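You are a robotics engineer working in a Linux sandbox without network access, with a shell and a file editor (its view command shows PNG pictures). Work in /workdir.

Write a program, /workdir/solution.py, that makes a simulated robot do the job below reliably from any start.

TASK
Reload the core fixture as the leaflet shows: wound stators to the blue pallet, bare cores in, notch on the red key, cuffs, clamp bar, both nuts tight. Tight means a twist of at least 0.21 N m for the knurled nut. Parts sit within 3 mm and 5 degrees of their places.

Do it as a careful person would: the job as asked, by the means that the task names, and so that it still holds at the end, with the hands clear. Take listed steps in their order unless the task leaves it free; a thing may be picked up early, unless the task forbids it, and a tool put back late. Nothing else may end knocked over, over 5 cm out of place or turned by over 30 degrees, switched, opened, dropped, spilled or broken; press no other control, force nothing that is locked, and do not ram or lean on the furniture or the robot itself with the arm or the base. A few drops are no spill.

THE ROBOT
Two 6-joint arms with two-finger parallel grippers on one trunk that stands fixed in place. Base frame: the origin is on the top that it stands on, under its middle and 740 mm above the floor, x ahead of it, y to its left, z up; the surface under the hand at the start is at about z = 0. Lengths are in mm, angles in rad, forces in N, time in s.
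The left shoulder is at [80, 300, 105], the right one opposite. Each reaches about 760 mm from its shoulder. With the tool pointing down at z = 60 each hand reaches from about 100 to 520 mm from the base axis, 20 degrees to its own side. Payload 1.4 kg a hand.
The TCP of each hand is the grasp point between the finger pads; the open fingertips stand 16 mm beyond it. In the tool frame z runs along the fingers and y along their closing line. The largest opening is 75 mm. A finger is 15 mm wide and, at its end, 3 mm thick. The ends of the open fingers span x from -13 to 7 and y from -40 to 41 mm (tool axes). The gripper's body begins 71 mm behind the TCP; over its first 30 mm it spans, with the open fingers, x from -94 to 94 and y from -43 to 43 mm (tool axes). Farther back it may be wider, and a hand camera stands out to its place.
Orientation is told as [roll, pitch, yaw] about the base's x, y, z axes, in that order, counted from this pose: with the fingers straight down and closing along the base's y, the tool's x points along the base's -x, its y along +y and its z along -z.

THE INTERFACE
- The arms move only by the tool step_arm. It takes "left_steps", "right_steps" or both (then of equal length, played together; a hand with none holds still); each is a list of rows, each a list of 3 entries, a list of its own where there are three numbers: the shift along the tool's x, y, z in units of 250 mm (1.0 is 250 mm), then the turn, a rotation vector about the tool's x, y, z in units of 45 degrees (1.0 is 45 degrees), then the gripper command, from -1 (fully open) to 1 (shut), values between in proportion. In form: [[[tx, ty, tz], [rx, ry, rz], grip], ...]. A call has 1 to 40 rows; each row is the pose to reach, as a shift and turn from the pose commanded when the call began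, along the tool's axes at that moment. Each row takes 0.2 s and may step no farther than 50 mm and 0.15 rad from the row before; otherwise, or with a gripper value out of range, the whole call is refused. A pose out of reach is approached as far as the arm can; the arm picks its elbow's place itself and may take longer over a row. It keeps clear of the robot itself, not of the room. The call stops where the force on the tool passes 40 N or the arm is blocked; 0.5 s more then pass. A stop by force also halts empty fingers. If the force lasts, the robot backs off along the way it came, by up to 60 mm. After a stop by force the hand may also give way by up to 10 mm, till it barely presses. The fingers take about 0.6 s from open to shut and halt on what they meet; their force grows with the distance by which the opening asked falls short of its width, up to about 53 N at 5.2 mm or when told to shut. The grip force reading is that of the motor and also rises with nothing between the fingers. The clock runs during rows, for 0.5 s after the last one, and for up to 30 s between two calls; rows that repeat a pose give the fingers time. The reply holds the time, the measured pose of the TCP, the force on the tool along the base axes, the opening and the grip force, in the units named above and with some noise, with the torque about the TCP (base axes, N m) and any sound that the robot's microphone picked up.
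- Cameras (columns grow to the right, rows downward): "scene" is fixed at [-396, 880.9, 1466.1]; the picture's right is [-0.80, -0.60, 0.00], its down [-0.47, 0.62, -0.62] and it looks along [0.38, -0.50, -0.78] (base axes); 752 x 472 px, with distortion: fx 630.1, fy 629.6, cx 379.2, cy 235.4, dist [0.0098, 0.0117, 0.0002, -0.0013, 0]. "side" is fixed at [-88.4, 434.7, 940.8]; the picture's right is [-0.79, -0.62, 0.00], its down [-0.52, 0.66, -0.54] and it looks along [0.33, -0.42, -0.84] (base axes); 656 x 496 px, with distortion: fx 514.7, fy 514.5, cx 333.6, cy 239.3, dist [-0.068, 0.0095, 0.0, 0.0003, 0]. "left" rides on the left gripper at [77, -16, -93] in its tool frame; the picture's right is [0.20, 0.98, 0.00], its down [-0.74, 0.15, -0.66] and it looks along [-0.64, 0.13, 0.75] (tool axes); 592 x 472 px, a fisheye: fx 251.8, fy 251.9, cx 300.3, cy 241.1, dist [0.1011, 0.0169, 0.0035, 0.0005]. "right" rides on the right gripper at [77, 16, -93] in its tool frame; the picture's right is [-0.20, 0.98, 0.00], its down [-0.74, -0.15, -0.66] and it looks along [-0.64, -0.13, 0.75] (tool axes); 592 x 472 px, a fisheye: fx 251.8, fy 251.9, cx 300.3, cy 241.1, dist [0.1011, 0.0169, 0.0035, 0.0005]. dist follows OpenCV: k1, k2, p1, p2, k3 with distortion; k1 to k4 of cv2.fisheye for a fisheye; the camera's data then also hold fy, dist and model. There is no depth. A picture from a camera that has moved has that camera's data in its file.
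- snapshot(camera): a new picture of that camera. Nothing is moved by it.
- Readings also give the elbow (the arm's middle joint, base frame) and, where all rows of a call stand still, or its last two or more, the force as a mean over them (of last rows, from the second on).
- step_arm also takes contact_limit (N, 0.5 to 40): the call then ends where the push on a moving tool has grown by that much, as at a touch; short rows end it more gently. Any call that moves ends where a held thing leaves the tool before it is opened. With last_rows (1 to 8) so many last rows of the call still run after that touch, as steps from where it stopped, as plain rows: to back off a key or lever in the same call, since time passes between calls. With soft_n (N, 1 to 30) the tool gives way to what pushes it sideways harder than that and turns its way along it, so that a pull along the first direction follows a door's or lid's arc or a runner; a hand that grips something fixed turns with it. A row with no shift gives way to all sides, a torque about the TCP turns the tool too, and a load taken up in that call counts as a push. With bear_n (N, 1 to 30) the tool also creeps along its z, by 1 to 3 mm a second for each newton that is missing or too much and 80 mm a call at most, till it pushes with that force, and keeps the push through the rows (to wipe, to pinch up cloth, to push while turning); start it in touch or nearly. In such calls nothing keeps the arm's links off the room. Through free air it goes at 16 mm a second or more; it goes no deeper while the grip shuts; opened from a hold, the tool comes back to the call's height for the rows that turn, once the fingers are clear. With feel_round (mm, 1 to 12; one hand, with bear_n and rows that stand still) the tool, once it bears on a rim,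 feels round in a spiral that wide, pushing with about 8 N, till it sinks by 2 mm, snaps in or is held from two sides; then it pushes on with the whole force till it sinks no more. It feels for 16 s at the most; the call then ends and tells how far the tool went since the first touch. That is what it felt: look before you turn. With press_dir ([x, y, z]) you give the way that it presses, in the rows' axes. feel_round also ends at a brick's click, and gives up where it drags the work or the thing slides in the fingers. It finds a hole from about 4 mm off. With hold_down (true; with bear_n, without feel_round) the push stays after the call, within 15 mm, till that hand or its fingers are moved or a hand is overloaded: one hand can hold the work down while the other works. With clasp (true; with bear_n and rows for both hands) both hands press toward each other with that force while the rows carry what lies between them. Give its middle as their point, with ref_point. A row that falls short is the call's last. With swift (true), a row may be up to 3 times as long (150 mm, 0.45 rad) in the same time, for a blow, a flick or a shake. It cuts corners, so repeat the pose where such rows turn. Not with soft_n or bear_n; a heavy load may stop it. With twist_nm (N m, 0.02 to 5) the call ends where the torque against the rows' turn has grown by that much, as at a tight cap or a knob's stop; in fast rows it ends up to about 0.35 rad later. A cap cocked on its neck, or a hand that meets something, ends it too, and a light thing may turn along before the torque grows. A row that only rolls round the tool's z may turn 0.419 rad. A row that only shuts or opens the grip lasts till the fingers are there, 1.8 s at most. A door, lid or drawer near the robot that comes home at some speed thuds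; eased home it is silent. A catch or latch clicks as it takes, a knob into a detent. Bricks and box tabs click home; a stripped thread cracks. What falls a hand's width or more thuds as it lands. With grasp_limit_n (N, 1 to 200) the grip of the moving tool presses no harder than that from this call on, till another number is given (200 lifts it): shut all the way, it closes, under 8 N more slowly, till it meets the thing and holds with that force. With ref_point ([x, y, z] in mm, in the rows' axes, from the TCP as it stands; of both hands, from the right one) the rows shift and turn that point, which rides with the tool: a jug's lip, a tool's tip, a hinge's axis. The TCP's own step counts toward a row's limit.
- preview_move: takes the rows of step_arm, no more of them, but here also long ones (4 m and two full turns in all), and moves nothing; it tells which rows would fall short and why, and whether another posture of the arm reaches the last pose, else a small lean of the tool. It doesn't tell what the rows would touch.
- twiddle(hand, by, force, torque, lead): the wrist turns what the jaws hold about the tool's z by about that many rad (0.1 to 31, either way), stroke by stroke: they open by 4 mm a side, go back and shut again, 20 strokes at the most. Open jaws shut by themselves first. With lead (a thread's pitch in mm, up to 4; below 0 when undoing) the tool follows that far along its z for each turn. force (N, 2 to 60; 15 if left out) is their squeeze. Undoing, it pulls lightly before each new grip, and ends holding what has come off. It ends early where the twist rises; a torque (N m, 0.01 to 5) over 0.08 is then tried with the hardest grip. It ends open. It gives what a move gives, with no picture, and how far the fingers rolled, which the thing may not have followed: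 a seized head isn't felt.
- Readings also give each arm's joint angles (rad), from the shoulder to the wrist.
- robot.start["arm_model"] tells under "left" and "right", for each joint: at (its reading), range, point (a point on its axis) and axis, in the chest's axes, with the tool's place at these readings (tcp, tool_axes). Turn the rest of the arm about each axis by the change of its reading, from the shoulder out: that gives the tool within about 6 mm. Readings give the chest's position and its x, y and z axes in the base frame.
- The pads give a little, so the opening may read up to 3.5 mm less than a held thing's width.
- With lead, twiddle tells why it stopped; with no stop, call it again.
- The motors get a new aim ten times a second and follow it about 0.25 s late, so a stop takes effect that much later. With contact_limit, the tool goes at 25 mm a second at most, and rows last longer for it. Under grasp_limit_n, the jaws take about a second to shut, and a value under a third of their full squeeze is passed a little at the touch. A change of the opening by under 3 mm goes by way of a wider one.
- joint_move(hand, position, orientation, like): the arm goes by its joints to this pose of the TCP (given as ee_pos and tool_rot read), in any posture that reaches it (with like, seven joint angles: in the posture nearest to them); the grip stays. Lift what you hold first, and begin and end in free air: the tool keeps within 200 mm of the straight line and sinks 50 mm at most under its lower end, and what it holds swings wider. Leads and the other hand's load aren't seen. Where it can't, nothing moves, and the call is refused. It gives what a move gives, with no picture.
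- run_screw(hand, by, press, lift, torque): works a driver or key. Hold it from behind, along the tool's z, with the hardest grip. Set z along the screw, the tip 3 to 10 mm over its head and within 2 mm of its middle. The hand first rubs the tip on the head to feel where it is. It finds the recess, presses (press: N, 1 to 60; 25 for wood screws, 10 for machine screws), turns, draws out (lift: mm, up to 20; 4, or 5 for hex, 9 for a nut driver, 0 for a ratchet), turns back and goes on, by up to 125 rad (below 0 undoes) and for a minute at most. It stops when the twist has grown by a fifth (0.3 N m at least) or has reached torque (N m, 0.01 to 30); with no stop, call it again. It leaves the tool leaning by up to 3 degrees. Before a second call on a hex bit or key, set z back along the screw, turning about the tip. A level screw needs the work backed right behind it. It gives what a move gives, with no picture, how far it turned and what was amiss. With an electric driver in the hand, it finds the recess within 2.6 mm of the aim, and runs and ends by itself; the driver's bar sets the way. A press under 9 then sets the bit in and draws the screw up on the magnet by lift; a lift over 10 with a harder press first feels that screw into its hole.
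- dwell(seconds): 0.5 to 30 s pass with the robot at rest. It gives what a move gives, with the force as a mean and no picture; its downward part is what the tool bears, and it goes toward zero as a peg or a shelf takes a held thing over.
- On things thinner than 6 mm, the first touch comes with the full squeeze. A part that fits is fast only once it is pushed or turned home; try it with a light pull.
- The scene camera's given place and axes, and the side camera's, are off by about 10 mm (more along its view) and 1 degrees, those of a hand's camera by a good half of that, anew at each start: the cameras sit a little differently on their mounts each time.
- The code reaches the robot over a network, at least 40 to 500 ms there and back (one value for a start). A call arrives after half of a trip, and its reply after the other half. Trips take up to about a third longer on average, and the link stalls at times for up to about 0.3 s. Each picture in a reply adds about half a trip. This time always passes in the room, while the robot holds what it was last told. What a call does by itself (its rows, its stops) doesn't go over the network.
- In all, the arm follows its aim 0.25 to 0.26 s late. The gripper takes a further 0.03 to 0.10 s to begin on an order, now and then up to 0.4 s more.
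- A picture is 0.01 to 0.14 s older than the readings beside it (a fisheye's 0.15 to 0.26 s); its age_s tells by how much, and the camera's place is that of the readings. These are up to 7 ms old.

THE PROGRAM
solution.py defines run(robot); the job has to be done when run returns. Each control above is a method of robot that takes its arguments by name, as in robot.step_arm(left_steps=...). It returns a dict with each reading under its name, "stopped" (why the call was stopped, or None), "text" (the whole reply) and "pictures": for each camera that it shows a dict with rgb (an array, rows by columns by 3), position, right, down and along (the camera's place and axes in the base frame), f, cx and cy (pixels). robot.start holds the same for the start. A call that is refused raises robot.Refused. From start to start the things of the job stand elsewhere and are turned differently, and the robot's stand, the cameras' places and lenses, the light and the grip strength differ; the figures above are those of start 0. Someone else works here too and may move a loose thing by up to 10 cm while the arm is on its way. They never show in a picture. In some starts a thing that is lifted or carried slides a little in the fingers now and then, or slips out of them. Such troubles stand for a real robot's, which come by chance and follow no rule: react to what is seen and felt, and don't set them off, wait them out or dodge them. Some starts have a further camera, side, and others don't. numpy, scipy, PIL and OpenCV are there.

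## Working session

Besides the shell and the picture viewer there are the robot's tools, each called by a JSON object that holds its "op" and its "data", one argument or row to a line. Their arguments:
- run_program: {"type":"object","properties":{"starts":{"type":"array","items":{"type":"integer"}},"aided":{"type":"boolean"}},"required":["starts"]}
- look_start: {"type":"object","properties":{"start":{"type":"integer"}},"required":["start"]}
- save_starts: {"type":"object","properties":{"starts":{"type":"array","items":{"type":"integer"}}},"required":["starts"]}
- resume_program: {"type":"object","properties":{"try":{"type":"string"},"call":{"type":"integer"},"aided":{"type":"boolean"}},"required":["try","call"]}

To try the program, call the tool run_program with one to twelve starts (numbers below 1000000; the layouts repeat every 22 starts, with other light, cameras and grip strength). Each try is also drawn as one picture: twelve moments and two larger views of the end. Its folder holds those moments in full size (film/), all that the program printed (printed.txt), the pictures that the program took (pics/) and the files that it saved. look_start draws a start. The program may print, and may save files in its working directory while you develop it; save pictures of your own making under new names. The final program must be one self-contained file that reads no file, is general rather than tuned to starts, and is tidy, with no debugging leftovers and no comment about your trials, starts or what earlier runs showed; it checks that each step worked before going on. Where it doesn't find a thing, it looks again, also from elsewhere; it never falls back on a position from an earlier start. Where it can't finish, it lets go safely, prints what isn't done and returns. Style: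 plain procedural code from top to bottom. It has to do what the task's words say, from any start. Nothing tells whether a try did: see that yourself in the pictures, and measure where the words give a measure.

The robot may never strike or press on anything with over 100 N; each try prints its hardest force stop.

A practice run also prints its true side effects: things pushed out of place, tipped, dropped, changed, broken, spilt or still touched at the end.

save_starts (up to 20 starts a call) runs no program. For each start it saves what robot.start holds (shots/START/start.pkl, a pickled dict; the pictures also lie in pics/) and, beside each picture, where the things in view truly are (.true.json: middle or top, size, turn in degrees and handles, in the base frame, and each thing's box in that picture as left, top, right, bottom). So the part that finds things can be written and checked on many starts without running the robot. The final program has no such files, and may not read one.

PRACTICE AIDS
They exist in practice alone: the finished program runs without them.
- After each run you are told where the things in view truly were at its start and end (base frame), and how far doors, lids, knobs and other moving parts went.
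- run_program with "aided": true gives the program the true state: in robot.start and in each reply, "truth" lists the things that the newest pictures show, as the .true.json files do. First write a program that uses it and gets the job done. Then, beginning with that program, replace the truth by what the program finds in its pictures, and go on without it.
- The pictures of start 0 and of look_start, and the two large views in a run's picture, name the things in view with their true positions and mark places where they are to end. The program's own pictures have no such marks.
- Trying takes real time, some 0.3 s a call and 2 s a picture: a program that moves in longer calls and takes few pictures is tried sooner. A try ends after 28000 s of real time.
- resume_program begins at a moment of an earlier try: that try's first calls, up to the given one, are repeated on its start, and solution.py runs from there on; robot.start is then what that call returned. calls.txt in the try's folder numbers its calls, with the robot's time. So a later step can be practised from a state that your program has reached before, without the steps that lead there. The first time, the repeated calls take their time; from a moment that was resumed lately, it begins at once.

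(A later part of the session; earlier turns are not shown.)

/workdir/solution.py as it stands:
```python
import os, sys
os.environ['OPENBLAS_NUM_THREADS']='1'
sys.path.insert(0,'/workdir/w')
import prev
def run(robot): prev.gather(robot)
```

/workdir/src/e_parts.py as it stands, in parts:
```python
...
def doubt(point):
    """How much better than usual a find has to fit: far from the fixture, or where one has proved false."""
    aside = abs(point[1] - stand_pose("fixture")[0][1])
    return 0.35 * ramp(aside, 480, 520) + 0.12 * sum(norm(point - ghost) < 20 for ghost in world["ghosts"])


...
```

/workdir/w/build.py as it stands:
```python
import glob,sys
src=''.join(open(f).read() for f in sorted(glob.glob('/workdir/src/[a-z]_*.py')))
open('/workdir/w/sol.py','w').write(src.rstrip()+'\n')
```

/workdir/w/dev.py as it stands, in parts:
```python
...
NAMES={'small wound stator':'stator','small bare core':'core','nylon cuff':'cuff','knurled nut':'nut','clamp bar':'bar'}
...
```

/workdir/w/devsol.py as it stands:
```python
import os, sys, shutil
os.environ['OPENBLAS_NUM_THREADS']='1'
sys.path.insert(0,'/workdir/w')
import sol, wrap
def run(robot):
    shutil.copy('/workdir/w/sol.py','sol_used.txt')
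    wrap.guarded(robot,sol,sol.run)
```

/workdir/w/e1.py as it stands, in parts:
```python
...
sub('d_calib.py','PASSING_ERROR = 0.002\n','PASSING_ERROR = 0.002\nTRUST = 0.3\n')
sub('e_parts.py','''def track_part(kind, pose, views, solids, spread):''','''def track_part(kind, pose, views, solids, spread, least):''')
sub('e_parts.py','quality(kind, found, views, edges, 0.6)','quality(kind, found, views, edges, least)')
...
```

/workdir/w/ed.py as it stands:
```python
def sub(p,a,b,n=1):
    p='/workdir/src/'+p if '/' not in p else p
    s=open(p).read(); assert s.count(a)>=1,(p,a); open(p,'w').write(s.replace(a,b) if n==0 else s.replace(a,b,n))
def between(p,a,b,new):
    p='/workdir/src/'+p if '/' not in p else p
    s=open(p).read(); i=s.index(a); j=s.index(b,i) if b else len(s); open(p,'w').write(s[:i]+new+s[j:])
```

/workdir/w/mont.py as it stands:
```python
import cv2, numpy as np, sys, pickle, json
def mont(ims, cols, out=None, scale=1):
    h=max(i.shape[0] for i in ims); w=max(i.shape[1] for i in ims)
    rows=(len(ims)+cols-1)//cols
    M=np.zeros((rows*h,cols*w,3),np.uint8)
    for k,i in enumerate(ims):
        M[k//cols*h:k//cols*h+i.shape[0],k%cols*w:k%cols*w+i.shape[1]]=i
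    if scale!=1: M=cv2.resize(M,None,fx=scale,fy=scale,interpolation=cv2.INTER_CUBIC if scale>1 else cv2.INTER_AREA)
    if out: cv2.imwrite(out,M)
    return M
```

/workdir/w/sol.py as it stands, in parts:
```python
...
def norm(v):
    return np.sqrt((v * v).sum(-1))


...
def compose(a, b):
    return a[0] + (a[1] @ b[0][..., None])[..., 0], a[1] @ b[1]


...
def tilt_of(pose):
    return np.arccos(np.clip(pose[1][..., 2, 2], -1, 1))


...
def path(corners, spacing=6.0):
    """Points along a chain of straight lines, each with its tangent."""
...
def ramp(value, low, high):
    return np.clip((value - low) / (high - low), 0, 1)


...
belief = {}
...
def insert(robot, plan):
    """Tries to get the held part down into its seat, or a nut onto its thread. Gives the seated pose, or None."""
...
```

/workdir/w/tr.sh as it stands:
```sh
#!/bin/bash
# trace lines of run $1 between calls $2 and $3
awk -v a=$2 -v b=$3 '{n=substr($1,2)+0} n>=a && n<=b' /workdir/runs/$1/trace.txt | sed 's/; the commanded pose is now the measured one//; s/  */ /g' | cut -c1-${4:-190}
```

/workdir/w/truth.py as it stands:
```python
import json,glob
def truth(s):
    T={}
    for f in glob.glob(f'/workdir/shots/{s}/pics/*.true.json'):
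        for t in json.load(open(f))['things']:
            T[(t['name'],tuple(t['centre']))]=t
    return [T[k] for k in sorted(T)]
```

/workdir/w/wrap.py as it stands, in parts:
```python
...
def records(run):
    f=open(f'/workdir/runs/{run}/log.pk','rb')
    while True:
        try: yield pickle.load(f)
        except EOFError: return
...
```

```bash
cd /workdir/w; python - <<'EOF'
from ed import *
sub('e_parts.py','0.35 * ramp(aside, 480, 520)','0.5 * ramp(aside, 520, 610)')
EOF
./tr.sh 017_start228 330 392 170; python t14.py 017_start228 337 343 383 386
```

```text
[332] SEATED nut s0.76 [ 0.4 0.1 -0.6] [-0.1 0.7 -0. ] loc[293. 198. 0.] T[245 36 83] y47 t0
[332] plan nut [347.9 157. 12.7] t71 y158 right c35 seat None th1.0 [ 110. -110. 11.4] t23 y-100
[334] find True s0.56 d [ 1.3 -2.4 -6. ] r [ 0.2 44. 14.7] t29 loc[107. 82. 1.] T[358 152 12] y-79 t48
[334] plan nut [349.3 154.6 6.7] t29 y-178 left c22 seat None th0.5 [460. 440. 9.] t0 y-90
[337] find True s0.57 d [-3.5 -0.1 2.7] r [-12.2 26. -2.6] t0 loc[95. 48. 1.] T[358 152 12] y-79 t48
[337] plan nut [345.7 154.6 9.5] t0 y-178 left c1 seat ('nut', 1) th0.0 
[339] shut at [-1.5 -0.2 -0.3]
[340] width 27.9
[343] hold s0.53 d [-2.2 -0.3 -0.6] r [ -1. -23.5 1.7] loc[118. 98. 0.] now [ 0.2 1.6 31.4] r[ 6 -34 164]
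[345] hold s0.56 d [-2. -0.2 0.2] r [ -1.4 -24.2 1.7] loc[140. 111. 0.] now [-2. 0.9 28.8] r[ 2 -1 169]
[348] wobble True [ 1. -4.6 5.7] r[ 0 2 169] F [-1.8 -1.9 1. ] w27.8
[349] turn True h3.0 by4.2 [1.5 5.9 6.4] Tz0.04 w27.4 T[245 208 92] y104 t24
[350] turn True h14.0 by0.0 [-1. 1.4 13.3] Tz0.00 w27.4 T[242 203 99] y103 t26
[350] start_nut False
[354] hold s0.56 d [-2.3 -0.1 0.8] r [ -1.6 -24.5 1.6] loc[205. 159. 1.] now [-1.6 -1.3 31.4] r[ 0 1 -171]
[357] wobble True [ 3.1 -3.8 5.4] r[ 1 -2 -171] F [-0.9 -1.2 -0.6] w27.6
[358] turn True h3.0 by1.7 [-3. -3.8 6.1] Tz0.03 w27.4 T[244 202 92] y-95 t23
[359] turn True h14.0 by0.0 [ 0.9 0.1 12.1] Tz0.07 w27.4 T[248 206 97] y-96 t25
[359] start_nut False
[362] hold s0.55 d [-2.6 -0.1 1.1] r [ -1.7 -24.9 1.6] loc[205. 159. 1.] now [-2.4 0.3 30.4] r[ 0 1 -171]
[365] wobble True [ 2.3 -3.2 5.6] r[ 1 -2 -171] F [-1.4 -0.4 1.2] w27.0
[366] turn True h3.0 by1.7 [-0.8 -3.6 6.6] Tz0.02 w26.9 T[247 201 93] y-94 t23
[367] turn True h14.0 by0.0 [ 1.2 0.2 11.2] Tz0.05 w26.9 T[249 206 97] y-96 t24
[367] start_nut False
[370] hold s0.70 d [-2.8 0.1 0.5] r [ -1.9 -25.2 1.6] loc[153. 121. 0.] now [ 3.4 -0.8 28.5] r[-7 -7 -1]
[373] wobble True [ 2.9 -4.6 3.4] r[-1 -1 -1] F [-1. 0.3 1.4] w26.9
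[374] turn True h3.0 by1.6 [-1.5 -6.9 2.7] Tz0.06 w26.9 T[241 196 89] y82 t25
[375] turn True h14.0 by0.0 [-0.8 -0.4 11.5] Tz0.00 w26.9 T[241 203 97] y82 t24
[375] start_nut False
[376] SET_DOWN
[376] SPARE_GOAL
[378] hold s0.52 d [-2.5 0.2 0.6] r [ -1.8 -25.9 1.6] loc[92. 56. 1.] now [-123.6 -311.9 -45.2] r[ -11 9 -100]
[381] plan nut [ 110. -110. 9.] t0 y-20 left c0 seat ('nut', 1) th0.0 
[383] find True s0.52 d [ 1. -4.5 -0.1] r [19.9 44.5 1.6] t49 loc[170. 104. 0.] T[ 118 -113 12] y76 t49
[383] plan nut [ 111. -114.5 8.9] t49 y-15 right c17 seat None th0.8 [ 110. -110. 9.] t0 y110
[386] find True s0.63 d [0.2 2. 2.9] r [-0.5 1.3 1.1] t50 loc[164. 106. 2.] T[ 118 -113 12] y76 t49
[386] plan nut [ 111.2 -112.5 11.8] t50 y-15 right c12 seat None th0.8 [ 110. -110. 9.] t0 y110
[389] shut at [-1.5 -0.3 1.1]
[390] width 26.7
[391] SET_DOWN
```

View /workdir/w/a.png

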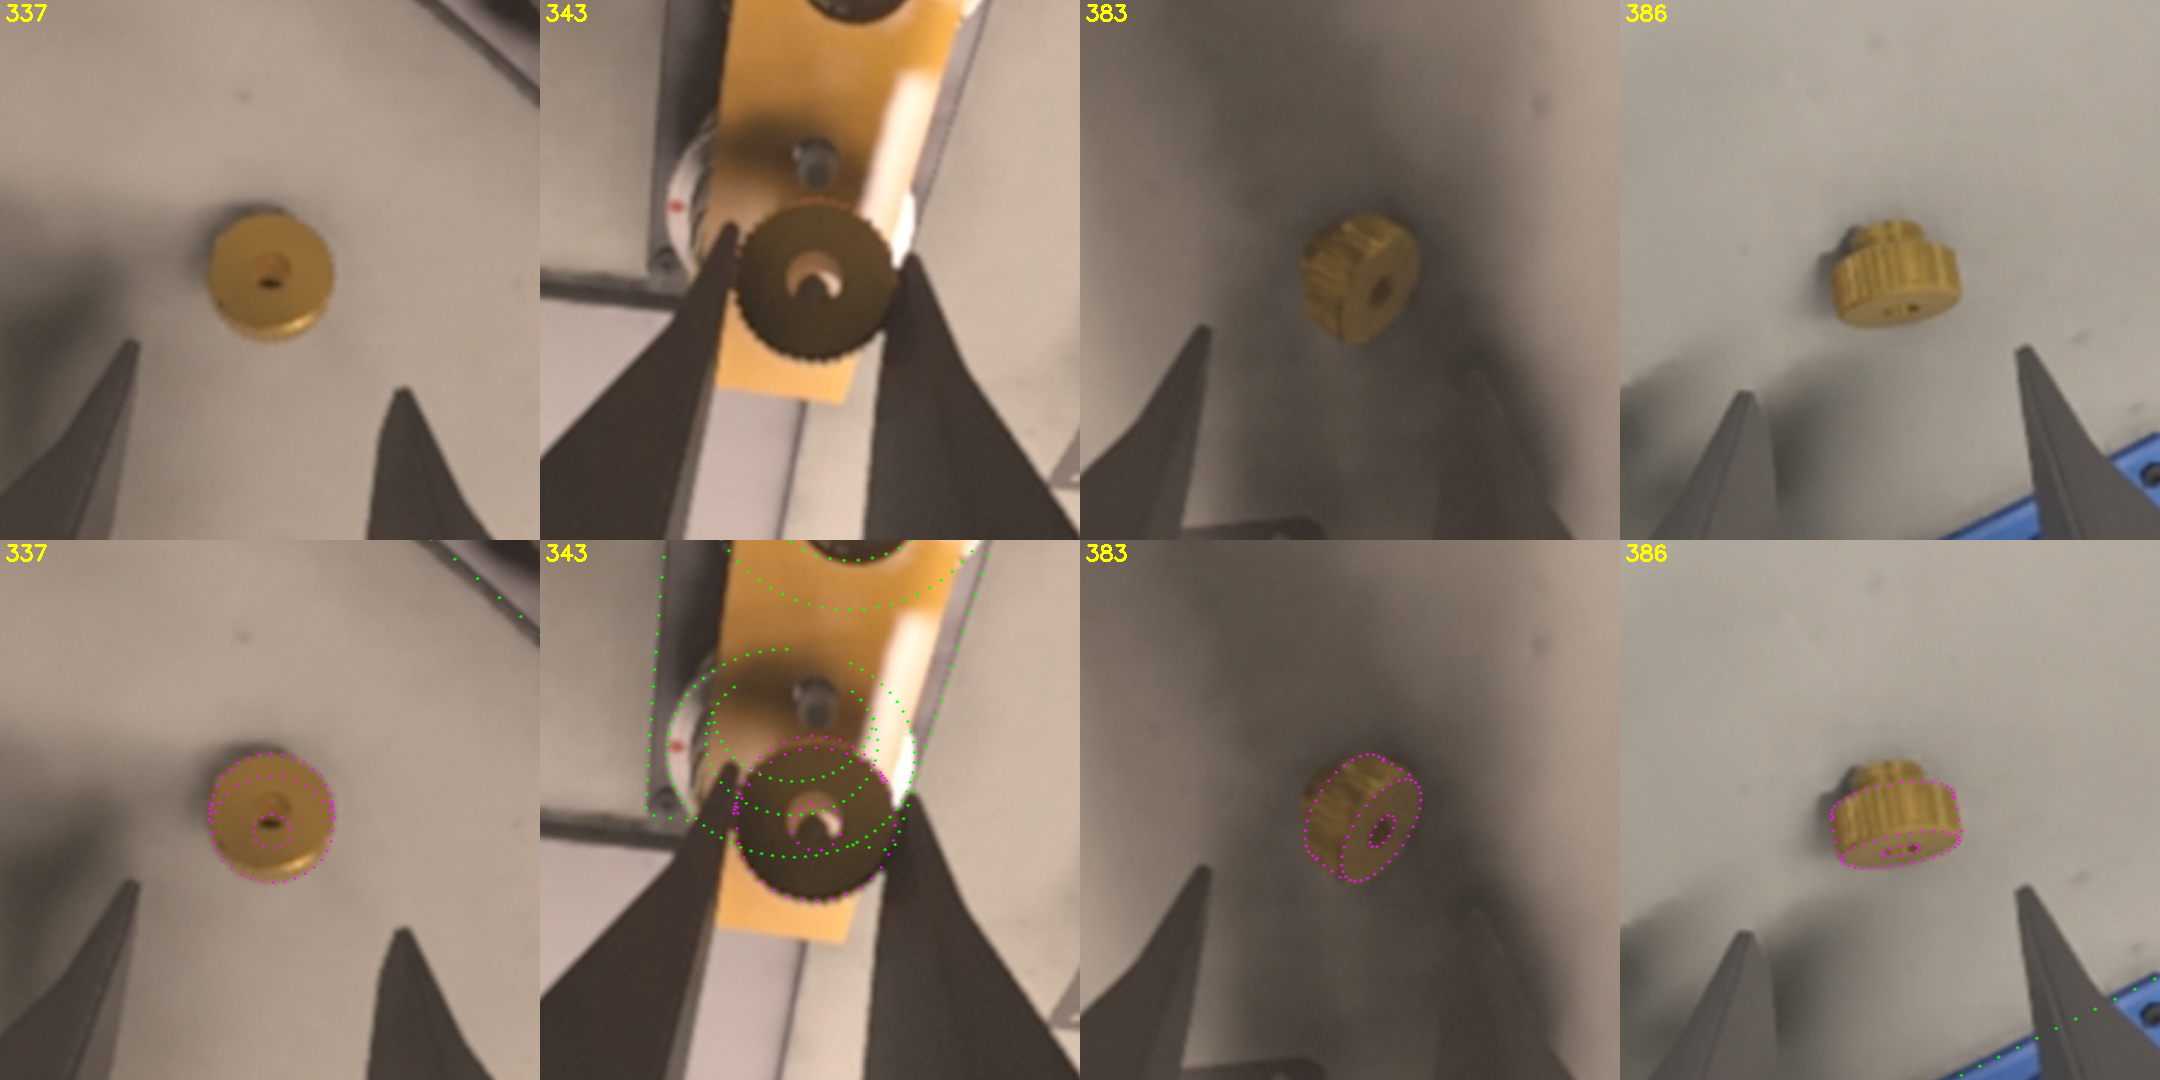

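```bash
cd /workdir/w; cat > t50.py <<'EOF'
# cache all find_again cases (view, state, truth) of given runs
from dev import *
out=[]
for run in sys.argv[1:]:
    pics={}; tr={}; last=None; room=None
    for r in records(run):
        if r[0]=='call' and r[2]=='snapshot': pics={r[1]:list(r[4]['pictures'].values())[0]}; tr={r[1]:r[4]['truth']}
        if r[0]=='look' and r[1] in pics: last=r
        if r[0]=='fit' and last and r[1]==last[1] and tr.get(r[1]):
            kind,pose,score,held=r[2:]
            if held and kind!='nut': continue
            st=last[4]
            if held:
                belief.update(st['belief']); at=compose(last[3]['tool'],pose)[0]
            else: at=pose[0]
            c=[t for t in tr[r[1]] if NAMES.get(t['name'])==kind]
            if not c or (not held and at[2]>50): continue
            t=min(c,key=lambda t:norm((np.array(t['centre'])-at)*[1,1,.3]))
            if out and out[-1]['run']==run and out[-1]['n']==r[1]: continue
            out.append(dict(run=run,n=r[1],pic=pics[r[1]],meta=last[3],state=st,kind=kind,pose=pose,score=score,held=held,truth=t))
pickle.dump(out,open('cases.pkl','wb')); print(len(out))
for c in out:
    if c['truth']['tilt']>8 and not c['held']: print(c['run'][-3:],c['n'],c['kind'],'true tilt',c['truth']['tilt'],'z',c['truth']['centre'][2],'fit %.0f z%.0f s%.2f'%(np.degrees(tilt_of(c['pose'])),c['pose'][0][2],c['score']))
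EOF
python t50.py 017_start22{0,1,2,3,4,5,6,8,9}; python - <<'EOF'
import sys; sys.path.insert(0,'/workdir/w')
from truth import truth
for s in range(22):
    print(s,[(t['name'].split()[-1],int(t['centre'][2]),int(t['tilt'])) for t in truth(s) if t.get('tilt',0)>6 and t['name'] in ('small wound stator','small bare core','nylon cuff','knurled nut','clamp bar')])
EOF
```

```text
292
220 56 stator true tilt 13 z 29.0 fit 13 z29 s0.55
221 58 stator true tilt 11 z 29.0 fit 10 z30 s0.57
222 70 stator true tilt 21 z 32.0 fit 20 z32 s0.61
222 72 stator true tilt 21 z 32.0 fit 20 z32 s0.59
222 83 stator true tilt 180 z 25.0 fit 0 z24 s0.54
222 85 stator true tilt 180 z 25.0 fit 0 z24 s0.63
222 99 stator true tilt 180 z 35.0 fit 1 z35 s0.77
222 102 stator true tilt 90 z 28.0 fit 91 z27 s0.26
222 105 stator true tilt 90 z 28.0 fit 91 z27 s0.17
222 108 stator true tilt 90 z 28.0 fit 91 z27 s0.18
222 111 stator true tilt 90 z 28.0 fit 90 z27 s0.84
222 114 stator true tilt 90 z 28.0 fit 89 z27 s0.60
222 117 stator true tilt 90 z 28.0 fit 90 z27 s0.56
222 244 cuff true tilt 20 z 13.0 fit 16 z12 s0.62
222 246 cuff true tilt 20 z 13.0 fit 19 z11 s0.79
222 248 cuff true tilt 20 z 13.0 fit 20 z11 s0.79
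223 56 stator true tilt 20 z 31.0 fit 20 z32 s0.55
224 42 stator true tilt 17 z 31.0 fit 17 z30 s0.57
225 56 stator true tilt 53 z 34.0 fit 53 z34 s0.54
226 56 stator true tilt 9 z 38.0 fit 9 z38 s0.70
226 84 stator true tilt 15 z 30.0 fit 16 z28 s0.64
228 72 stator true tilt 36 z 34.0 fit 36 z34 s0.64
228 94 stator true tilt 36 z 34.0 fit 36 z33 s0.59
228 96 stator true tilt 36 z 34.0 fit 36 z33 s0.56
228 334 nut true tilt 48 z 12.0 fit 29 z7 s0.56
228 337 nut true tilt 48 z 12.0 fit 0 z9 s0.57
228 383 nut true tilt 49 z 12.0 fit 49 z9 s0.52
228 386 nut true tilt 49 z 12.0 fit 50 z12 s0.63
229 42 stator true tilt 14 z 34.0 fit 18 z34 s0.74
229 85 stator true tilt 15 z 30.0 fit 16 z30 s0.73
0 [('stator', 29, 13)]
1 [('stator', 29, 11)]
2 [('stator', 32, 21), ('stator', 28, 90)]
3 [('cuff', 13, 20), ('stator', 31, 20)]
4 [('stator', 31, 17)]
5 [('stator', 34, 53)]
6 [('cuff', 11, 10), ('stator', 38, 9), ('stator', 30, 15)]
7 [('cuff', 13, 23), ('stator', 28, 90), ('stator', 28, 90)]
8 [('nut', 12, 38), ('stator', 34, 36)]
9 [('stator', 30, 15), ('stator', 34, 14)]
10 [('cuff', 12, 19), ('stator', 30, 15), ('stator', 31, 19), ('stator', 29, 12)]
11 []
12 [('stator', 36, 21), ('stator', 31, 18), ('stator', 30, 16)]
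13 [('cuff', 13, 22), ('stator', 30, 14), ('stator', 31, 19)]
14 [('cuff', 13, 23), ('stator', 38, 7), ('stator', 32, 23), ('stator', 33, 26)]
15 [('nut', 11, 27), ('cuff', 13, 24), ('stator', 28, 90), ('stator', 31, 20), ('stator', 33, 27)]
16 [('stator', 32, 25)]
17 [('cuff', 10, 7), ('stator', 33, 13), ('stator', 31, 18)]
18 [('stator', 30, 16)]
19 [('stator', 31, 17), ('stator', 30, 15)]
20 [('stator', 28, 90)]
21 []
```

```bash
cd /workdir/w; python build.py; cp devsol.py ../solution.py
timeout 500 python fake.py 131 2>&1 | tail -2
```

```text
Not done: both nuts tight.
2663 rows
```

{"op": "run_program", "data": {
  "starts": [230,231,232,233,234,235,236,237,238,239,240,241],
  "aided": true
}}

```text
start 230: the program ran to its end; ended at 1057 s after 366 calls; force stops 0; side effects: none; picture: runs/020_start230/film.png
truly, at the start (base frame, mm): small wound stator middle [310.0, -80.0, 30.0], turned 100.0 degrees; small bare core middle [131.0, 188.0, 13.0], turned 119.0 degrees; nylon cuff middle [342.0, -173.0, 9.0], turned -78.0 degrees; small wound stator middle [147.0, 81.0, 25.0], turned 136.0 degrees; small bare core middle [245.0, 43.0, 17.0], turned -61.0 degrees; nylon cuff middle [465.0, 111.0, 9.0], turned -138.0 degrees; small wound stator middle [336.0, -280.0, 31.0], turned -12.0 degrees; small bare core middle [97.0, -101.0, 13.0], turned -63.0 degrees; nylon cuff middle [354.0, -324.0, 12.0], turned -64.0 degrees; small wound stator middle [379.0, -464.0, 29.0], turned 17.0 degrees; small bare core middle [144.0, -9.0, 13.0], turned -156.0 degrees; nylon cuff middle [164.0, -219.0, 9.0], turned -78.0 degrees; clamp bar middle [446.0, -193.0, 16.0], turned -88.0 degrees; knurled nut middle [424.0, -428.0, 9.0],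 turned -105.0 degrees; knurled nut middle [315.0, -240.0, 9.0], turned 8.0 degrees; mandrel nut middle [390.0, 345.0, 12.0], turned -90.0 degrees
truly, at the end (base frame, mm): small wound stator middle [319.0, -416.0, 35.0], turned 62.0 degrees; small bare core middle [245.0, -54.0, 43.0], turned -90.0 degrees; nylon cuff middle [245.0, -222.0, 57.0], turned 84.0 degrees; small wound stator middle [241.0, -494.0, 35.0], turned -110.0 degrees; small bare core middle [245.0, -138.0, 43.0], turned -90.0 degrees; nylon cuff middle [245.0, -54.0, 57.0], turned -18.0 degrees; small wound stator middle [241.0, -415.0, 35.0], turned -117.0 degrees; small bare core middle [245.0, -306.0, 43.0], turned -91.0 degrees; nylon cuff middle [245.0, -306.0, 57.0], turned -85.0 degrees; small wound stator middle [319.0, -494.0, 35.0], turned -116.0 degrees; small bare core middle [245.0, -222.0, 43.0], turned -90.0 degrees; nylon cuff middle [245.0, -138.0, 57.0], turned 11.0 degrees; clamp bar middle [245.0, -181.0, 82.0], turned -90.0 degrees; knurled nut middle [245.0, -96.0, 83.0], turned -41.0 degrees; knurled nut middle [245.0, -264.0, 83.0], turned 132.0 degrees; red pole middle [239.0, 497.0, 25.0], turned 180.0 degrees
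The fixture is reloaded.

start 231: the program ran to its end; ended at 1273 s after 395 calls; force stops 0; side effects: none; picture: runs/020_start231/film.png
truly, at the start (base frame, mm): small wound stator middle [188.0, 514.0, 25.0], turned -3.0 degrees; small bare core middle [354.0, 472.0, 17.0], turned 113.0 degrees; nylon cuff middle [333.0, 232.0, 9.0], turned 34.0 degrees; small wound stator middle [339.0, 164.0, 25.0], turned -135.0 degrees; small bare core middle [433.0, 307.0, 13.0], turned 67.0 degrees; nylon cuff middle [154.0, 285.0, 9.0], turned 72.0 degrees; small wound stator middle [378.0, -10.0, 25.0], turned 10.0 degrees; small bare core middle [136.0, 186.0, 13.0], turned 161.0 degrees; nylon cuff middle [173.0, 90.0, 9.0], turned -144.0 degrees; small wound stator middle [156.0, -27.0, 25.0], turned 112.0 degrees; small bare core middle [256.0, 432.0, 17.0], turned 67.0 degrees; nylon cuff middle [349.0, -57.0, 9.0], turned -143.0 degrees; clamp bar middle [469.0, 72.0, 16.0], turned -93.0 degrees; knurled nut middle [427.0, -249.0, 9.0], turned -20.0 degrees; knurled nut middle [573.0, -110.0, 9.0], turned -111.0 degrees; grey core tray middle [312.0, 449.0, 7.0], turned -91.0 degrees
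truly, at the end (base frame, mm): small wound stator middle [319.0, -116.0, 35.0], turned -33.0 degrees; small bare core middle [245.0, 162.0, 43.0], turned -90.0 degrees; nylon cuff middle [244.0, 78.0, 57.0], turned -53.0 degrees; small wound stator middle [241.0, -116.0, 35.0], turned -49.0 degrees; small bare core middle [245.0, 78.0, 43.0], turned -90.0 degrees; nylon cuff middle [245.0, 245.0, 57.0], turned 122.0 degrees; small wound stator middle [240.0, -194.0, 35.0], turned -102.0 degrees; small bare core middle [245.0, 246.0, 43.0], turned -90.0 degrees; nylon cuff middle [245.0, -6.0, 57.0], turned 135.0 degrees; small wound stator middle [319.0, -194.0, 35.0], turned 99.0 degrees; small bare core middle [245.0, -6.0, 43.0], turned -90.0 degrees; nylon cuff middle [245.0, 162.0, 57.0], turned 70.0 degrees; clamp bar middle [245.0, 120.0, 82.0], turned -90.0 degrees; knurled nut middle [245.0, 36.0, 83.0], turned -133.0 degrees; knurled nut middle [245.0, 204.0, 83.0], turned 99.0 degrees; grey core tray middle [312.0, 449.0, 7.0], turned -91.0 degrees
The fixture is reloaded.

start 232: the program ran to its end; ended at 1186 s after 447 calls; force stops 0; side effects: none; picture: runs/020_start232/film.png
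truly, at the start (base frame, mm): small wound stator middle [247.0, 123.0, 36.0], turned -16.0 degrees; small bare core middle [130.0, 6.0, 13.0], turned -54.0 degrees; nylon cuff middle [332.0, 56.0, 9.0], turned -90.0 degrees; small wound stator middle [305.0, 1.0, 31.0], turned 98.0 degrees; small bare core middle [322.0, 204.0, 17.0], turned -170.0 degrees; nylon cuff middle [135.0, -141.0, 9.0], turned -109.0 degrees; small wound stator middle [403.0, -304.0, 25.0], turned -161.0 degrees; small bare core middle [474.0, 152.0, 13.0], turned 11.0 degrees; nylon cuff middle [320.0, -85.0, 9.0], turned 105.0 degrees; small wound stator middle [308.0, -172.0, 30.0], turned 94.0 degrees; small bare core middle [58.0, 107.0, 13.0], turned -17.0 degrees; nylon cuff middle [446.0, -367.0, 9.0], turned 147.0 degrees; clamp bar middle [426.0, -73.0, 16.0], turned -98.0 degrees; knurled nut middle [185.0, -212.0, 9.0], turned -165.0 degrees; knurled nut middle [314.0, -243.0, 9.0], turned -89.0 degrees; grey core tray middle [298.0, 198.0, 7.0], turned -88.0 degrees
truly, at the end (base frame, mm): small wound stator middle [241.0, -394.0, 35.0], turned -67.0 degrees; small bare core middle [245.0, 46.0, 43.0], turned -91.0 degrees; nylon cuff middle [245.0, 46.0, 57.0], turned 153.0 degrees; small wound stator middle [319.0, -394.0, 35.0], turned 147.0 degrees; small bare core middle [245.0, -122.0, 43.0], turned -90.0 degrees; nylon cuff middle [246.0, -206.0, 57.0], turned 48.0 degrees; small wound stator middle [319.0, -316.0, 35.0], turned -164.0 degrees; small bare core middle [245.0, -38.0, 43.0], turned -89.0 degrees; nylon cuff middle [246.0, -122.0, 57.0], turned -165.0 degrees; small wound stator middle [242.0, -316.0, 35.0], turned 39.0 degrees; small bare core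 middle [245.0, -206.0, 43.0], turned -90.0 degrees; nylon cuff middle [246.0, -38.0, 57.0], turned -110.0 degrees; clamp bar middle [245.0, -79.0, 82.0], turned -90.0 degrees; knurled nut middle [245.0, 4.0, 83.0], turned 13.0 degrees; knurled nut middle [245.0, -164.0, 83.0], turned 67.0 degrees; blue pole middle [239.0, 473.0, 25.0], turned 180.0 degrees
The fixture is reloaded.

start 233: the program ran to its end; ended at 1387 s after 544 calls; force stops 1, the hardest at 40 N; side effects: none; picture: runs/020_start233/film.png
truly, at the start (base frame, mm): small wound stator middle [148.0, 4.0, 25.0], turned 25.0 degrees; small bare core middle [106.0, 173.0, 13.0], turned -103.0 degrees; nylon cuff middle [356.0, 52.0, 9.0], turned -97.0 degrees; small wound stator middle [314.0, -38.0, 31.0], turned -66.0 degrees; small bare core middle [160.0, 294.0, 13.0], turned 87.0 degrees; nylon cuff middle [361.0, -41.0, 13.0], turned -101.0 degrees; small wound stator middle [397.0, -336.0, 25.0], turned 138.0 degrees; small bare core middle [429.0, 195.0, 17.0], turned 37.0 degrees; nylon cuff middle [351.0, -135.0, 9.0], turned 127.0 degrees; small wound stator middle [311.0, -215.0, 30.0], turned -99.0 degrees; small bare core middle [335.0, 242.0, 17.0], turned -105.0 degrees; nylon cuff middle [115.0, -142.0, 9.0], turned -146.0 degrees; clamp bar middle [452.0, -100.0, 16.0], turned -82.0 degrees; knurled nut middle [481.0, -331.0, 9.0], turned 38.0 degrees; knurled nut middle [443.0, -439.0, 9.0], turned 87.0 degrees; grey core tray middle [375.0, 194.0, 7.0], turned -95.0 degrees
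truly, at the end (base frame, mm): small wound stator middle [319.0, -394.0, 35.0], turned -50.0 degrees; small bare core middle [245.0, -38.0, 43.0], turned -89.0 degrees; nylon cuff middle [356.0, 52.0, 9.0], turned -97.0 degrees; small wound stator middle [240.0, -390.0, 42.0], turned -173.0 degrees; small bare core middle [245.0, -206.0, 43.0], turned -90.0 degrees; nylon cuff middle [408.0, -41.0, 14.0], turned -55.0 degrees; small wound stator middle [319.0, -316.0, 35.0], turned 167.0 degrees; small bare core middle [440.0, 363.0, 13.0], turned -86.0 degrees; nylon cuff middle [351.0, -135.0, 9.0], turned 127.0 degrees; small wound stator middle [241.0, -316.0, 35.0], turned -152.0 degrees; small bare core middle [245.0, 46.0, 43.0], turned -91.0 degrees; nylon cuff middle [115.0, -142.0, 9.0], turned -146.0 degrees; clamp bar middle [452.0, -100.0, 16.0], turned -82.0 degrees; knurled nut middle [481.0, -331.0, 9.0], turned 38.0 degrees; knurled nut middle [443.0, -439.0, 9.0], turned 87.0 degrees; blue pole middle [239.0, 473.0, 25.0], turned 180.0 degrees
Not done: bare cores into the fixture; cuffs onto the cores; clamp bar onto the studs; both nuts tight.

start 234: the program ran to its end; ended at 1098 s after 410 calls; force stops 0; side effects: none; picture: runs/020_start234/film.png
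truly, at the start (base frame, mm): small wound stator middle [316.0, -145.0, 32.0], turned 75.0 degrees; small bare core middle [441.0, 26.0, 13.0], turned 114.0 degrees; nylon cuff middle [166.0, -183.0, 9.0], turned -82.0 degrees; small wound stator middle [145.0, 18.0, 25.0], turned 80.0 degrees; small bare core middle [339.0, 215.0, 13.0], turned 117.0 degrees; nylon cuff middle [320.0, -185.0, 13.0], turned -92.0 degrees; small wound stator middle [280.0, -370.0, 38.0], turned -147.0 degrees; small bare core middle [105.0, 114.0, 13.0], turned 74.0 degrees; nylon cuff middle [320.0, -68.0, 9.0], turned 49.0 degrees; small wound stator middle [486.0, -493.0, 33.0], turned 164.0 degrees; small bare core middle [244.0, 47.0, 17.0], turned 153.0 degrees; nylon cuff middle [170.0, -259.0, 9.0], turned -89.0 degrees; clamp bar middle [447.0, -209.0, 16.0], turned -92.0 degrees; knurled nut middle [347.0, -351.0, 9.0], turned -56.0 degrees; knurled nut middle [509.0, -461.0, 9.0], turned -112.0 degrees; mandrel nut middle [390.0, 345.0, 12.0], turned -90.0 degrees
truly, at the end (base frame, mm): small wound stator middle [241.0, -494.0, 35.0], turned 64.0 degrees; small bare core middle [245.0, -306.0, 43.0], turned -90.0 degrees; nylon cuff middle [245.0, -138.0, 57.0], turned 6.0 degrees; small wound stator middle [319.0, -416.0, 35.0], turned 68.0 degrees; small bare core middle [245.0, -54.0, 43.0], turned -90.0 degrees; nylon cuff middle [245.0, -306.0, 57.0], turned -160.0 degrees; small wound stator middle [241.0, -416.0, 35.0], turned 98.0 degrees; small bare core middle [245.0, -138.0, 43.0], turned -90.0 degrees; nylon cuff middle [246.0, -222.0, 57.0], turned -180.0 degrees; small wound stator middle [319.0, -493.0, 35.0], turned -140.0 degrees; small bare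 core middle [245.0, -222.0, 43.0], turned -89.0 degrees; nylon cuff middle [245.0, -54.0, 57.0], turned 8.0 degrees; clamp bar middle [245.0, -179.0, 82.0], turned -90.0 degrees; knurled nut middle [245.0, -96.0, 83.0], turned 30.0 degrees; knurled nut middle [245.0, -264.0, 83.0], turned 138.0 degrees; red pole middle [239.0, 497.0, 25.0], turned 180.0 degrees
The fixture is reloaded.

start 235: the program ran to its end; ended at 443 s after 132 calls; force stops 0; side effects: none; picture: runs/020_start235/film.png
truly, at the start (base frame, mm): small wound stator middle [340.0, 81.0, 25.0], turned 2.0 degrees; small bare core middle [325.0, 289.0, 17.0], turned -67.0 degrees; nylon cuff middle [334.0, 190.0, 9.0], turned -96.0 degrees; small wound stator middle [382.0, -260.0, 33.0], turned 95.0 degrees; small bare core middle [331.0, 519.0, 13.0], turned -10.0 degrees; nylon cuff middle [359.0, 144.0, 9.0], turned 174.0 degrees; small wound stator middle [128.0, 159.0, 28.0], turned -149.0 degrees; small bare core middle [230.0, 390.0, 17.0], turned 171.0 degrees; nylon cuff middle [144.0, 82.0, 9.0], turned 155.0 degrees; small wound stator middle [320.0, -77.0, 31.0], turned 83.0 degrees; small bare core middle [492.0, 306.0, 13.0], turned -85.0 degrees; nylon cuff middle [361.0, -91.0, 13.0], turned -137.0 degrees; clamp bar middle [430.0, 70.0, 16.0], turned -90.0 degrees; knurled nut middle [485.0, 143.0, 9.0], turned 75.0 degrees; knurled nut middle [408.0, -235.0, 11.0], turned 175.0 degrees; grey core tray middle [283.0, 335.0, 7.0], turned -92.0 degrees
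truly, at the end (base frame, mm): small wound stator middle [242.0, -244.0, 35.0], turned -176.0 degrees; small bare core middle [325.0, 289.0, 17.0], turned -67.0 degrees; nylon cuff middle [334.0, 190.0, 9.0], turned -96.0 degrees; small wound stator middle [319.0, -244.0, 35.0], turned -76.0 degrees; small bare core middle [331.0, 519.0, 13.0], turned -10.0 degrees; nylon cuff middle [359.0, 144.0, 9.0], turned 174.0 degrees; small wound stator middle [128.0, 159.0, 28.0], turned -149.0 degrees; small bare core middle [230.0, 390.0, 17.0], turned 171.0 degrees; nylon cuff middle [184.0, 488.0, 9.0], turned -31.0 degrees; small wound stator middle [319.0, -166.0, 35.0], turned -88.0 degrees; small bare core middle [492.0, 306.0, 13.0], turned -85.0 degrees; nylon cuff middle [366.0, -93.0, 9.0], turned -139.0 degrees; clamp bar middle [430.0, 70.0, 16.0], turned -90.0 degrees; knurled nut middle [485.0, 143.0, 9.0], turned 75.0 degrees; knurled nut middle [410.0, -230.0, 9.0], turned 176.0 degrees; blue pole middle [239.0, 623.0, 25.0], turned 180.0 degrees
Not done: wound stators onto the pallet; bare cores into the fixture; cuffs onto the cores; clamp bar onto the studs; both nuts tight.

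start 236: the program ran to its end; ended at 1484 s after 560 calls; force stops 0; side effects: fx bar is still touched; picture: runs/020_start236/film.png
truly, at the start (base frame, mm): small wound stator middle [165.0, 231.0, 25.0], turned 100.0 degrees; small bare core middle [292.0, 247.0, 17.0], turned -61.0 degrees; nylon cuff middle [472.0, 266.0, 9.0], turned -49.0 degrees; small wound stator middle [147.0, -77.0, 32.0], turned 20.0 degrees; small bare core middle [468.0, 364.0, 13.0], turned 4.0 degrees; nylon cuff middle [106.0, 140.0, 9.0], turned -21.0 degrees; small wound stator middle [357.0, -337.0, 42.0], turned 80.0 degrees; small bare core middle [103.0, 41.0, 13.0], turned 12.0 degrees; nylon cuff middle [329.0, -59.0, 9.0], turned 95.0 degrees; small wound stator middle [330.0, 95.0, 25.0], turned 93.0 degrees; small bare core middle [255.0, 468.0, 13.0], turned -162.0 degrees; nylon cuff middle [320.0, -141.0, 9.0], turned -37.0 degrees; clamp bar middle [430.0, 20.0, 16.0], turned -90.0 degrees; knurled nut middle [377.0, -345.0, 9.0], turned -172.0 degrees; knurled nut middle [181.0, -56.0, 9.0], turned -105.0 degrees; grey core tray middle [287.0, 300.0, 7.0], turned -90.0 degrees
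truly, at the end (base frame, mm): small wound stator middle [241.0, -216.0, 35.0], turned -17.0 degrees; small bare core middle [245.0, -106.0, 43.0], turned -90.0 degrees; nylon cuff middle [244.0, 146.0, 58.0], turned -126.0 degrees; small wound stator middle [319.0, -216.0, 35.0], turned 2.0 degrees; small bare core middle [245.0, -22.0, 43.0], turned -90.0 degrees; nylon cuff middle [245.0, -22.0, 58.0], turned 147.0 degrees; small wound stator middle [241.0, -294.0, 35.0], turned 87.0 degrees; small bare core middle [245.0, 62.0, 43.0], turned -90.0 degrees; nylon cuff middle [244.0, 62.0, 58.0], turned 28.0 degrees; small wound stator middle [319.0, -294.0, 35.0], turned -1.0 degrees; small bare core middle [245.0, 146.0, 43.0], turned -91.0 degrees; nylon cuff middle [245.0, -106.0, 58.0], turned 127.0 degrees; clamp bar middle [95.0, 509.0, 47.0], turned -125.0 degrees; knurled nut middle [377.0, -345.0, 9.0], turned -172.0 degrees; knurled nut middle [181.0, -56.0, 9.0], turned -105.0 degrees; blue pole middle [239.0, 573.0, 25.0], turned 180.0 degrees
EXC    r=f(*a,**k)
  File "/workdir/w/sol.py", line 1115, in command
    reply = robot.step_arm(**{hand + "_steps": steps}, **options)
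  File "/workdir/w/wrap.py", line 12, in call
    if s.n>=s.cap: raise RuntimeError('call cap')
                   ^^^^^^^^^^^^^^^^^^^^^^^^^^^^^^
RuntimeError: call cap

start 237: the program ran to its end; ended at 1155 s after 431 calls; force stops 0; side effects: none; picture: runs/020_start237/film.png
truly, at the start (base frame, mm): small wound stator middle [246.0, 241.0, 33.0], turned 73.0 degrees; small bare core middle [340.0, 314.0, 17.0], turned -119.0 degrees; nylon cuff middle [431.0, 343.0, 9.0], turned -113.0 degrees; small wound stator middle [306.0, 15.0, 31.0], turned -104.0 degrees; small bare core middle [291.0, 462.0, 13.0], turned 107.0 degrees; nylon cuff middle [316.0, 101.0, 9.0], turned -53.0 degrees; small wound stator middle [349.0, -24.0, 25.0], turned 69.0 degrees; small bare core middle [97.0, 167.0, 13.0], turned -156.0 degrees; nylon cuff middle [173.0, -142.0, 9.0], turned 130.0 degrees; small wound stator middle [161.0, 1.0, 25.0], turned -93.0 degrees; small bare core middle [197.0, 441.0, 13.0], turned -58.0 degrees; nylon cuff middle [310.0, -84.0, 10.0], turned 49.0 degrees; clamp bar middle [453.0, 69.0, 16.0], turned -96.0 degrees; knurled nut middle [412.0, -131.0, 9.0], turned -37.0 degrees; knurled nut middle [385.0, -288.0, 9.0], turned 156.0 degrees; grey core tray middle [287.0, 300.0, 7.0], turned -90.0 degrees
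truly, at the end (base frame, mm): small wound stator middle [241.0, -216.0, 35.0], turned -21.0 degrees; small bare core middle [245.0, -22.0, 43.0], turned -91.0 degrees; nylon cuff middle [245.0, 146.0, 57.0], turned 123.0 degrees; small wound stator middle [319.0, -216.0, 35.0], turned -99.0 degrees; small bare core middle [245.0, -106.0, 43.0], turned -90.0 degrees; nylon cuff middle [245.0, 62.0, 57.0], turned -146.0 degrees; small wound stator middle [319.0, -294.0, 35.0], turned 166.0 degrees; small bare core middle [245.0, 146.0, 43.0], turned -91.0 degrees; nylon cuff middle [245.0, -105.0, 57.0], turned 179.0 degrees; small wound stator middle [241.0, -293.0, 35.0], turned -154.0 degrees; small bare core middle [245.0, 62.0, 43.0], turned -91.0 degrees; nylon cuff middle [245.0, -22.0, 57.0], turned 144.0 degrees; clamp bar middle [245.0, 19.0, 82.0], turned -90.0 degrees; knurled nut middle [245.0, -64.0, 83.0], turned 84.0 degrees; knurled nut middle [245.0, 104.0, 83.0], turned 41.0 degrees; blue pole middle [239.0, 573.0, 25.0], turned 180.0 degrees
The fixture is reloaded.

start 238: the program ran to its end; ended at 1076 s after 397 calls; force stops 0; side effects: none; picture: runs/020_start238/film.png
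truly, at the start (base frame, mm): small wound stator middle [330.0, -143.0, 25.0], turned 125.0 degrees; small bare core middle [331.0, 156.0, 17.0], turned -65.0 degrees; nylon cuff middle [497.0, 128.0, 9.0], turned -73.0 degrees; small wound stator middle [447.0, -283.0, 25.0], turned 179.0 degrees; small bare core middle [355.0, 54.0, 13.0], turned 88.0 degrees; nylon cuff middle [364.0, -29.0, 9.0], turned -85.0 degrees; small wound stator middle [354.0, -24.0, 42.0], turned 83.0 degrees; small bare core middle [113.0, 76.0, 13.0], turned -21.0 degrees; nylon cuff middle [377.0, -441.0, 9.0], turned -158.0 degrees; small wound stator middle [182.0, -235.0, 30.0], turned -99.0 degrees; small bare core middle [297.0, 354.0, 13.0], turned -119.0 degrees; nylon cuff middle [348.0, -197.0, 9.0], turned -78.0 degrees; clamp bar middle [430.0, -80.0, 16.0], turned -90.0 degrees; knurled nut middle [172.0, -59.0, 9.0], turned 40.0 degrees; knurled nut middle [377.0, -297.0, 9.0], turned 165.0 degrees; mandrel nut middle [390.0, 445.0, 12.0], turned -90.0 degrees
truly, at the end (base frame, mm): small wound stator middle [319.0, -395.0, 35.0], turned -139.0 degrees; small bare core middle [245.0, -38.0, 43.0], turned -89.0 degrees; nylon cuff middle [245.0, 46.0, 57.0], turned 117.0 degrees; small wound stator middle [319.0, -316.0, 35.0], turned 165.0 degrees; small bare core middle [245.0, -122.0, 43.0], turned -89.0 degrees; nylon cuff middle [245.0, -38.0, 57.0], turned 21.0 degrees; small wound stator middle [241.0, -394.0, 35.0], turned -15.0 degrees; small bare core middle [245.0, -206.0, 43.0], turned -91.0 degrees; nylon cuff middle [245.0, -123.0, 57.0], turned -36.0 degrees; small wound stator middle [241.0, -316.0, 35.0], turned 32.0 degrees; small bare core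 middle [245.0, 46.0, 43.0], turned -90.0 degrees; nylon cuff middle [245.0, -205.0, 57.0], turned -122.0 degrees; clamp bar middle [246.0, -79.0, 82.0], turned -90.0 degrees; knurled nut middle [245.0, 4.0, 83.0], turned -123.0 degrees; knurled nut middle [245.0, -164.0, 83.0], turned -51.0 degrees; blue pole middle [239.0, 473.0, 25.0], turned 180.0 degrees
The fixture is reloaded.

start 239: the program ran to its end; ended at 1108 s after 406 calls; force stops 0; side effects: none; picture: runs/020_start239/film.png
truly, at the start (base frame, mm): small wound stator middle [310.0, 128.0, 30.0], turned 129.0 degrees; small bare core middle [98.0, 492.0, 13.0], turned 18.0 degrees; nylon cuff middle [144.0, 190.0, 9.0], turned 160.0 degrees; small wound stator middle [161.0, 94.0, 25.0], turned -78.0 degrees; small bare core middle [498.0, 435.0, 13.0], turned 26.0 degrees; nylon cuff middle [381.0, -87.0, 9.0], turned -92.0 degrees; small wound stator middle [446.0, -102.0, 25.0], turned -164.0 degrees; small bare core middle [177.0, 341.0, 13.0], turned 38.0 degrees; nylon cuff middle [342.0, 59.0, 9.0], turned -107.0 degrees; small wound stator middle [302.0, -46.0, 31.0], turned 138.0 degrees; small bare core middle [203.0, 572.0, 13.0], turned 92.0 degrees; nylon cuff middle [143.0, -8.0, 9.0], turned 58.0 degrees; clamp bar middle [454.0, 155.0, 16.0], turned -79.0 degrees; knurled nut middle [480.0, -219.0, 9.0], turned 14.0 degrees; knurled nut middle [376.0, -225.0, 9.0], turned 177.0 degrees; grey core tray middle [295.0, 390.0, 7.0], turned -91.0 degrees
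truly, at the end (base frame, mm): small wound stator middle [241.0, -116.0, 35.0], turned 83.0 degrees; small bare core middle [245.0, 246.0, 43.0], turned -90.0 degrees; nylon cuff middle [245.0, 163.0, 57.0], turned 70.0 degrees; small wound stator middle [241.0, -194.0, 35.0], turned -170.0 degrees; small bare core middle [245.0, -6.0, 43.0], turned -90.0 degrees; nylon cuff middle [245.0, -6.0, 57.0], turned -16.0 degrees; small wound stator middle [319.0, -193.0, 35.0], turned 140.0 degrees; small bare core middle [245.0, 162.0, 43.0], turned -90.0 degrees; nylon cuff middle [245.0, 246.0, 57.0], turned 9.0 degrees; small wound stator middle [319.0, -116.0, 35.0], turned 115.0 degrees; small bare core middle [245.0, 78.0, 43.0], turned -90.0 degrees; nylon cuff middle [245.0, 78.0, 57.0], turned -59.0 degrees; clamp bar middle [245.0, 119.0, 82.0], turned -90.0 degrees; knurled nut middle [245.0, 204.0, 83.0], turned 76.0 degrees; knurled nut middle [245.0, 36.0, 83.0], turned -3.0 degrees; grey core tray middle [296.0, 391.0, 7.0], turned -91.0 degrees
The fixture is reloaded.

start 240: the program ran to its end; ended at 1084 s after 388 calls; force stops 0; side effects: none; picture: runs/020_start240/film.png
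truly, at the start (base frame, mm): small wound stator middle [308.0, 161.0, 29.0], turned -82.0 degrees; small bare core middle [170.0, 49.0, 13.0], turned -89.0 degrees; nylon cuff middle [349.0, 28.0, 9.0], turned -122.0 degrees; small wound stator middle [319.0, 82.0, 28.0], turned 52.0 degrees; small bare core middle [431.0, 259.0, 13.0], turned -161.0 degrees; nylon cuff middle [435.0, 152.0, 9.0], turned 1.0 degrees; small wound stator middle [356.0, -81.0, 25.0], turned -173.0 degrees; small bare core middle [144.0, 155.0, 13.0], turned -173.0 degrees; nylon cuff middle [83.0, -123.0, 9.0], turned -112.0 degrees; small wound stator middle [328.0, -246.0, 25.0], turned -127.0 degrees; small bare core middle [308.0, 236.0, 17.0], turned 88.0 degrees; nylon cuff middle [545.0, -242.0, 9.0], turned -117.0 degrees; clamp bar middle [446.0, -67.0, 16.0], turned -89.0 degrees; knurled nut middle [316.0, -115.0, 9.0], turned -23.0 degrees; knurled nut middle [405.0, -342.0, 9.0], turned 163.0 degrees; mandrel nut middle [390.0, 445.0, 12.0], turned -90.0 degrees
truly, at the end (base frame, mm): small wound stator middle [319.0, -394.0, 35.0], turned -111.0 degrees; small bare core middle [245.0, -122.0, 43.0], turned -90.0 degrees; nylon cuff middle [245.0, -206.0, 57.0], turned -166.0 degrees; small wound stator middle [241.0, -316.0, 35.0], turned -5.0 degrees; small bare core middle [245.0, 46.0, 43.0], turned -91.0 degrees; nylon cuff middle [245.0, 46.0, 57.0], turned -11.0 degrees; small wound stator middle [241.0, -394.0, 35.0], turned -157.0 degrees; small bare core middle [245.0, -206.0, 43.0], turned -91.0 degrees; nylon cuff middle [245.0, -122.0, 57.0], turned -30.0 degrees; small wound stator middle [319.0, -316.0, 35.0], turned -132.0 degrees; small bare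 core middle [245.0, -38.0, 43.0], turned -90.0 degrees; nylon cuff middle [245.0, -38.0, 57.0], turned 20.0 degrees; clamp bar middle [245.0, -79.0, 82.0], turned -90.0 degrees; knurled nut middle [245.0, -164.0, 83.0], turned 124.0 degrees; knurled nut middle [245.0, 4.0, 83.0], turned 14.0 degrees; blue pole middle [239.0, 473.0, 25.0], turned 180.0 degrees
The fixture is reloaded.

start 241: the program ran to its end; ended at 1093 s after 402 calls; force stops 0; side effects: none; picture: runs/020_start241/film.png
truly, at the start (base frame, mm): small wound stator middle [321.0, -347.0, 25.0], turned -136.0 degrees; small bare core middle [526.0, 127.0, 13.0], turned -55.0 degrees; nylon cuff middle [123.0, -123.0, 9.0], turned 170.0 degrees; small wound stator middle [437.0, 84.0, 25.0], turned 76.0 degrees; small bare core middle [327.0, -53.0, 13.0], turned 120.0 degrees; nylon cuff middle [342.0, -135.0, 9.0], turned -85.0 degrees; small wound stator middle [154.0, -25.0, 25.0], turned -172.0 degrees; small bare core middle [246.0, 92.0, 17.0], turned -80.0 degrees; nylon cuff middle [342.0, -223.0, 9.0], turned 119.0 degrees; small wound stator middle [402.0, -496.0, 25.0], turned 138.0 degrees; small bare core middle [68.0, 147.0, 13.0], turned 32.0 degrees; nylon cuff middle [372.0, -266.0, 9.0], turned -77.0 degrees; clamp bar middle [426.0, -136.0, 16.0], turned -90.0 degrees; knurled nut middle [185.0, -332.0, 9.0], turned 38.0 degrees; knurled nut middle [416.0, -417.0, 9.0], turned -156.0 degrees; mandrel nut middle [390.0, 345.0, 12.0], turned -90.0 degrees
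truly, at the end (base frame, mm): small wound stator middle [320.0, -416.0, 35.0], turned 42.0 degrees; small bare core middle [245.0, -54.0, 43.0], turned -90.0 degrees; nylon cuff middle [245.0, -138.0, 57.0], turned 180.0 degrees; small wound stator middle [319.0, -493.0, 35.0], turned -127.0 degrees; small bare core middle [245.0, -222.0, 43.0], turned -90.0 degrees; nylon cuff middle [245.0, -306.0, 57.0], turned -103.0 degrees; small wound stator middle [241.0, -416.0, 35.0], turned 80.0 degrees; small bare core middle [245.0, -306.0, 43.0], turned -91.0 degrees; nylon cuff middle [245.0, -222.0, 57.0], turned -98.0 degrees; small wound stator middle [241.0, -494.0, 35.0], turned 8.0 degrees; small bare core middle [245.0, -138.0, 43.0], turned -89.0 degrees; nylon cuff middle [245.0, -54.0, 57.0], turned 8.0 degrees; clamp bar middle [245.0, -179.0, 82.0], turned -90.0 degrees; knurled nut middle [245.0, -264.0, 83.0], turned 175.0 degrees; knurled nut middle [245.0, -96.0, 83.0], turned 60.0 degrees; red pole middle [239.0, 497.0, 25.0], turned 180.0 degrees
The fixture is reloaded.
```

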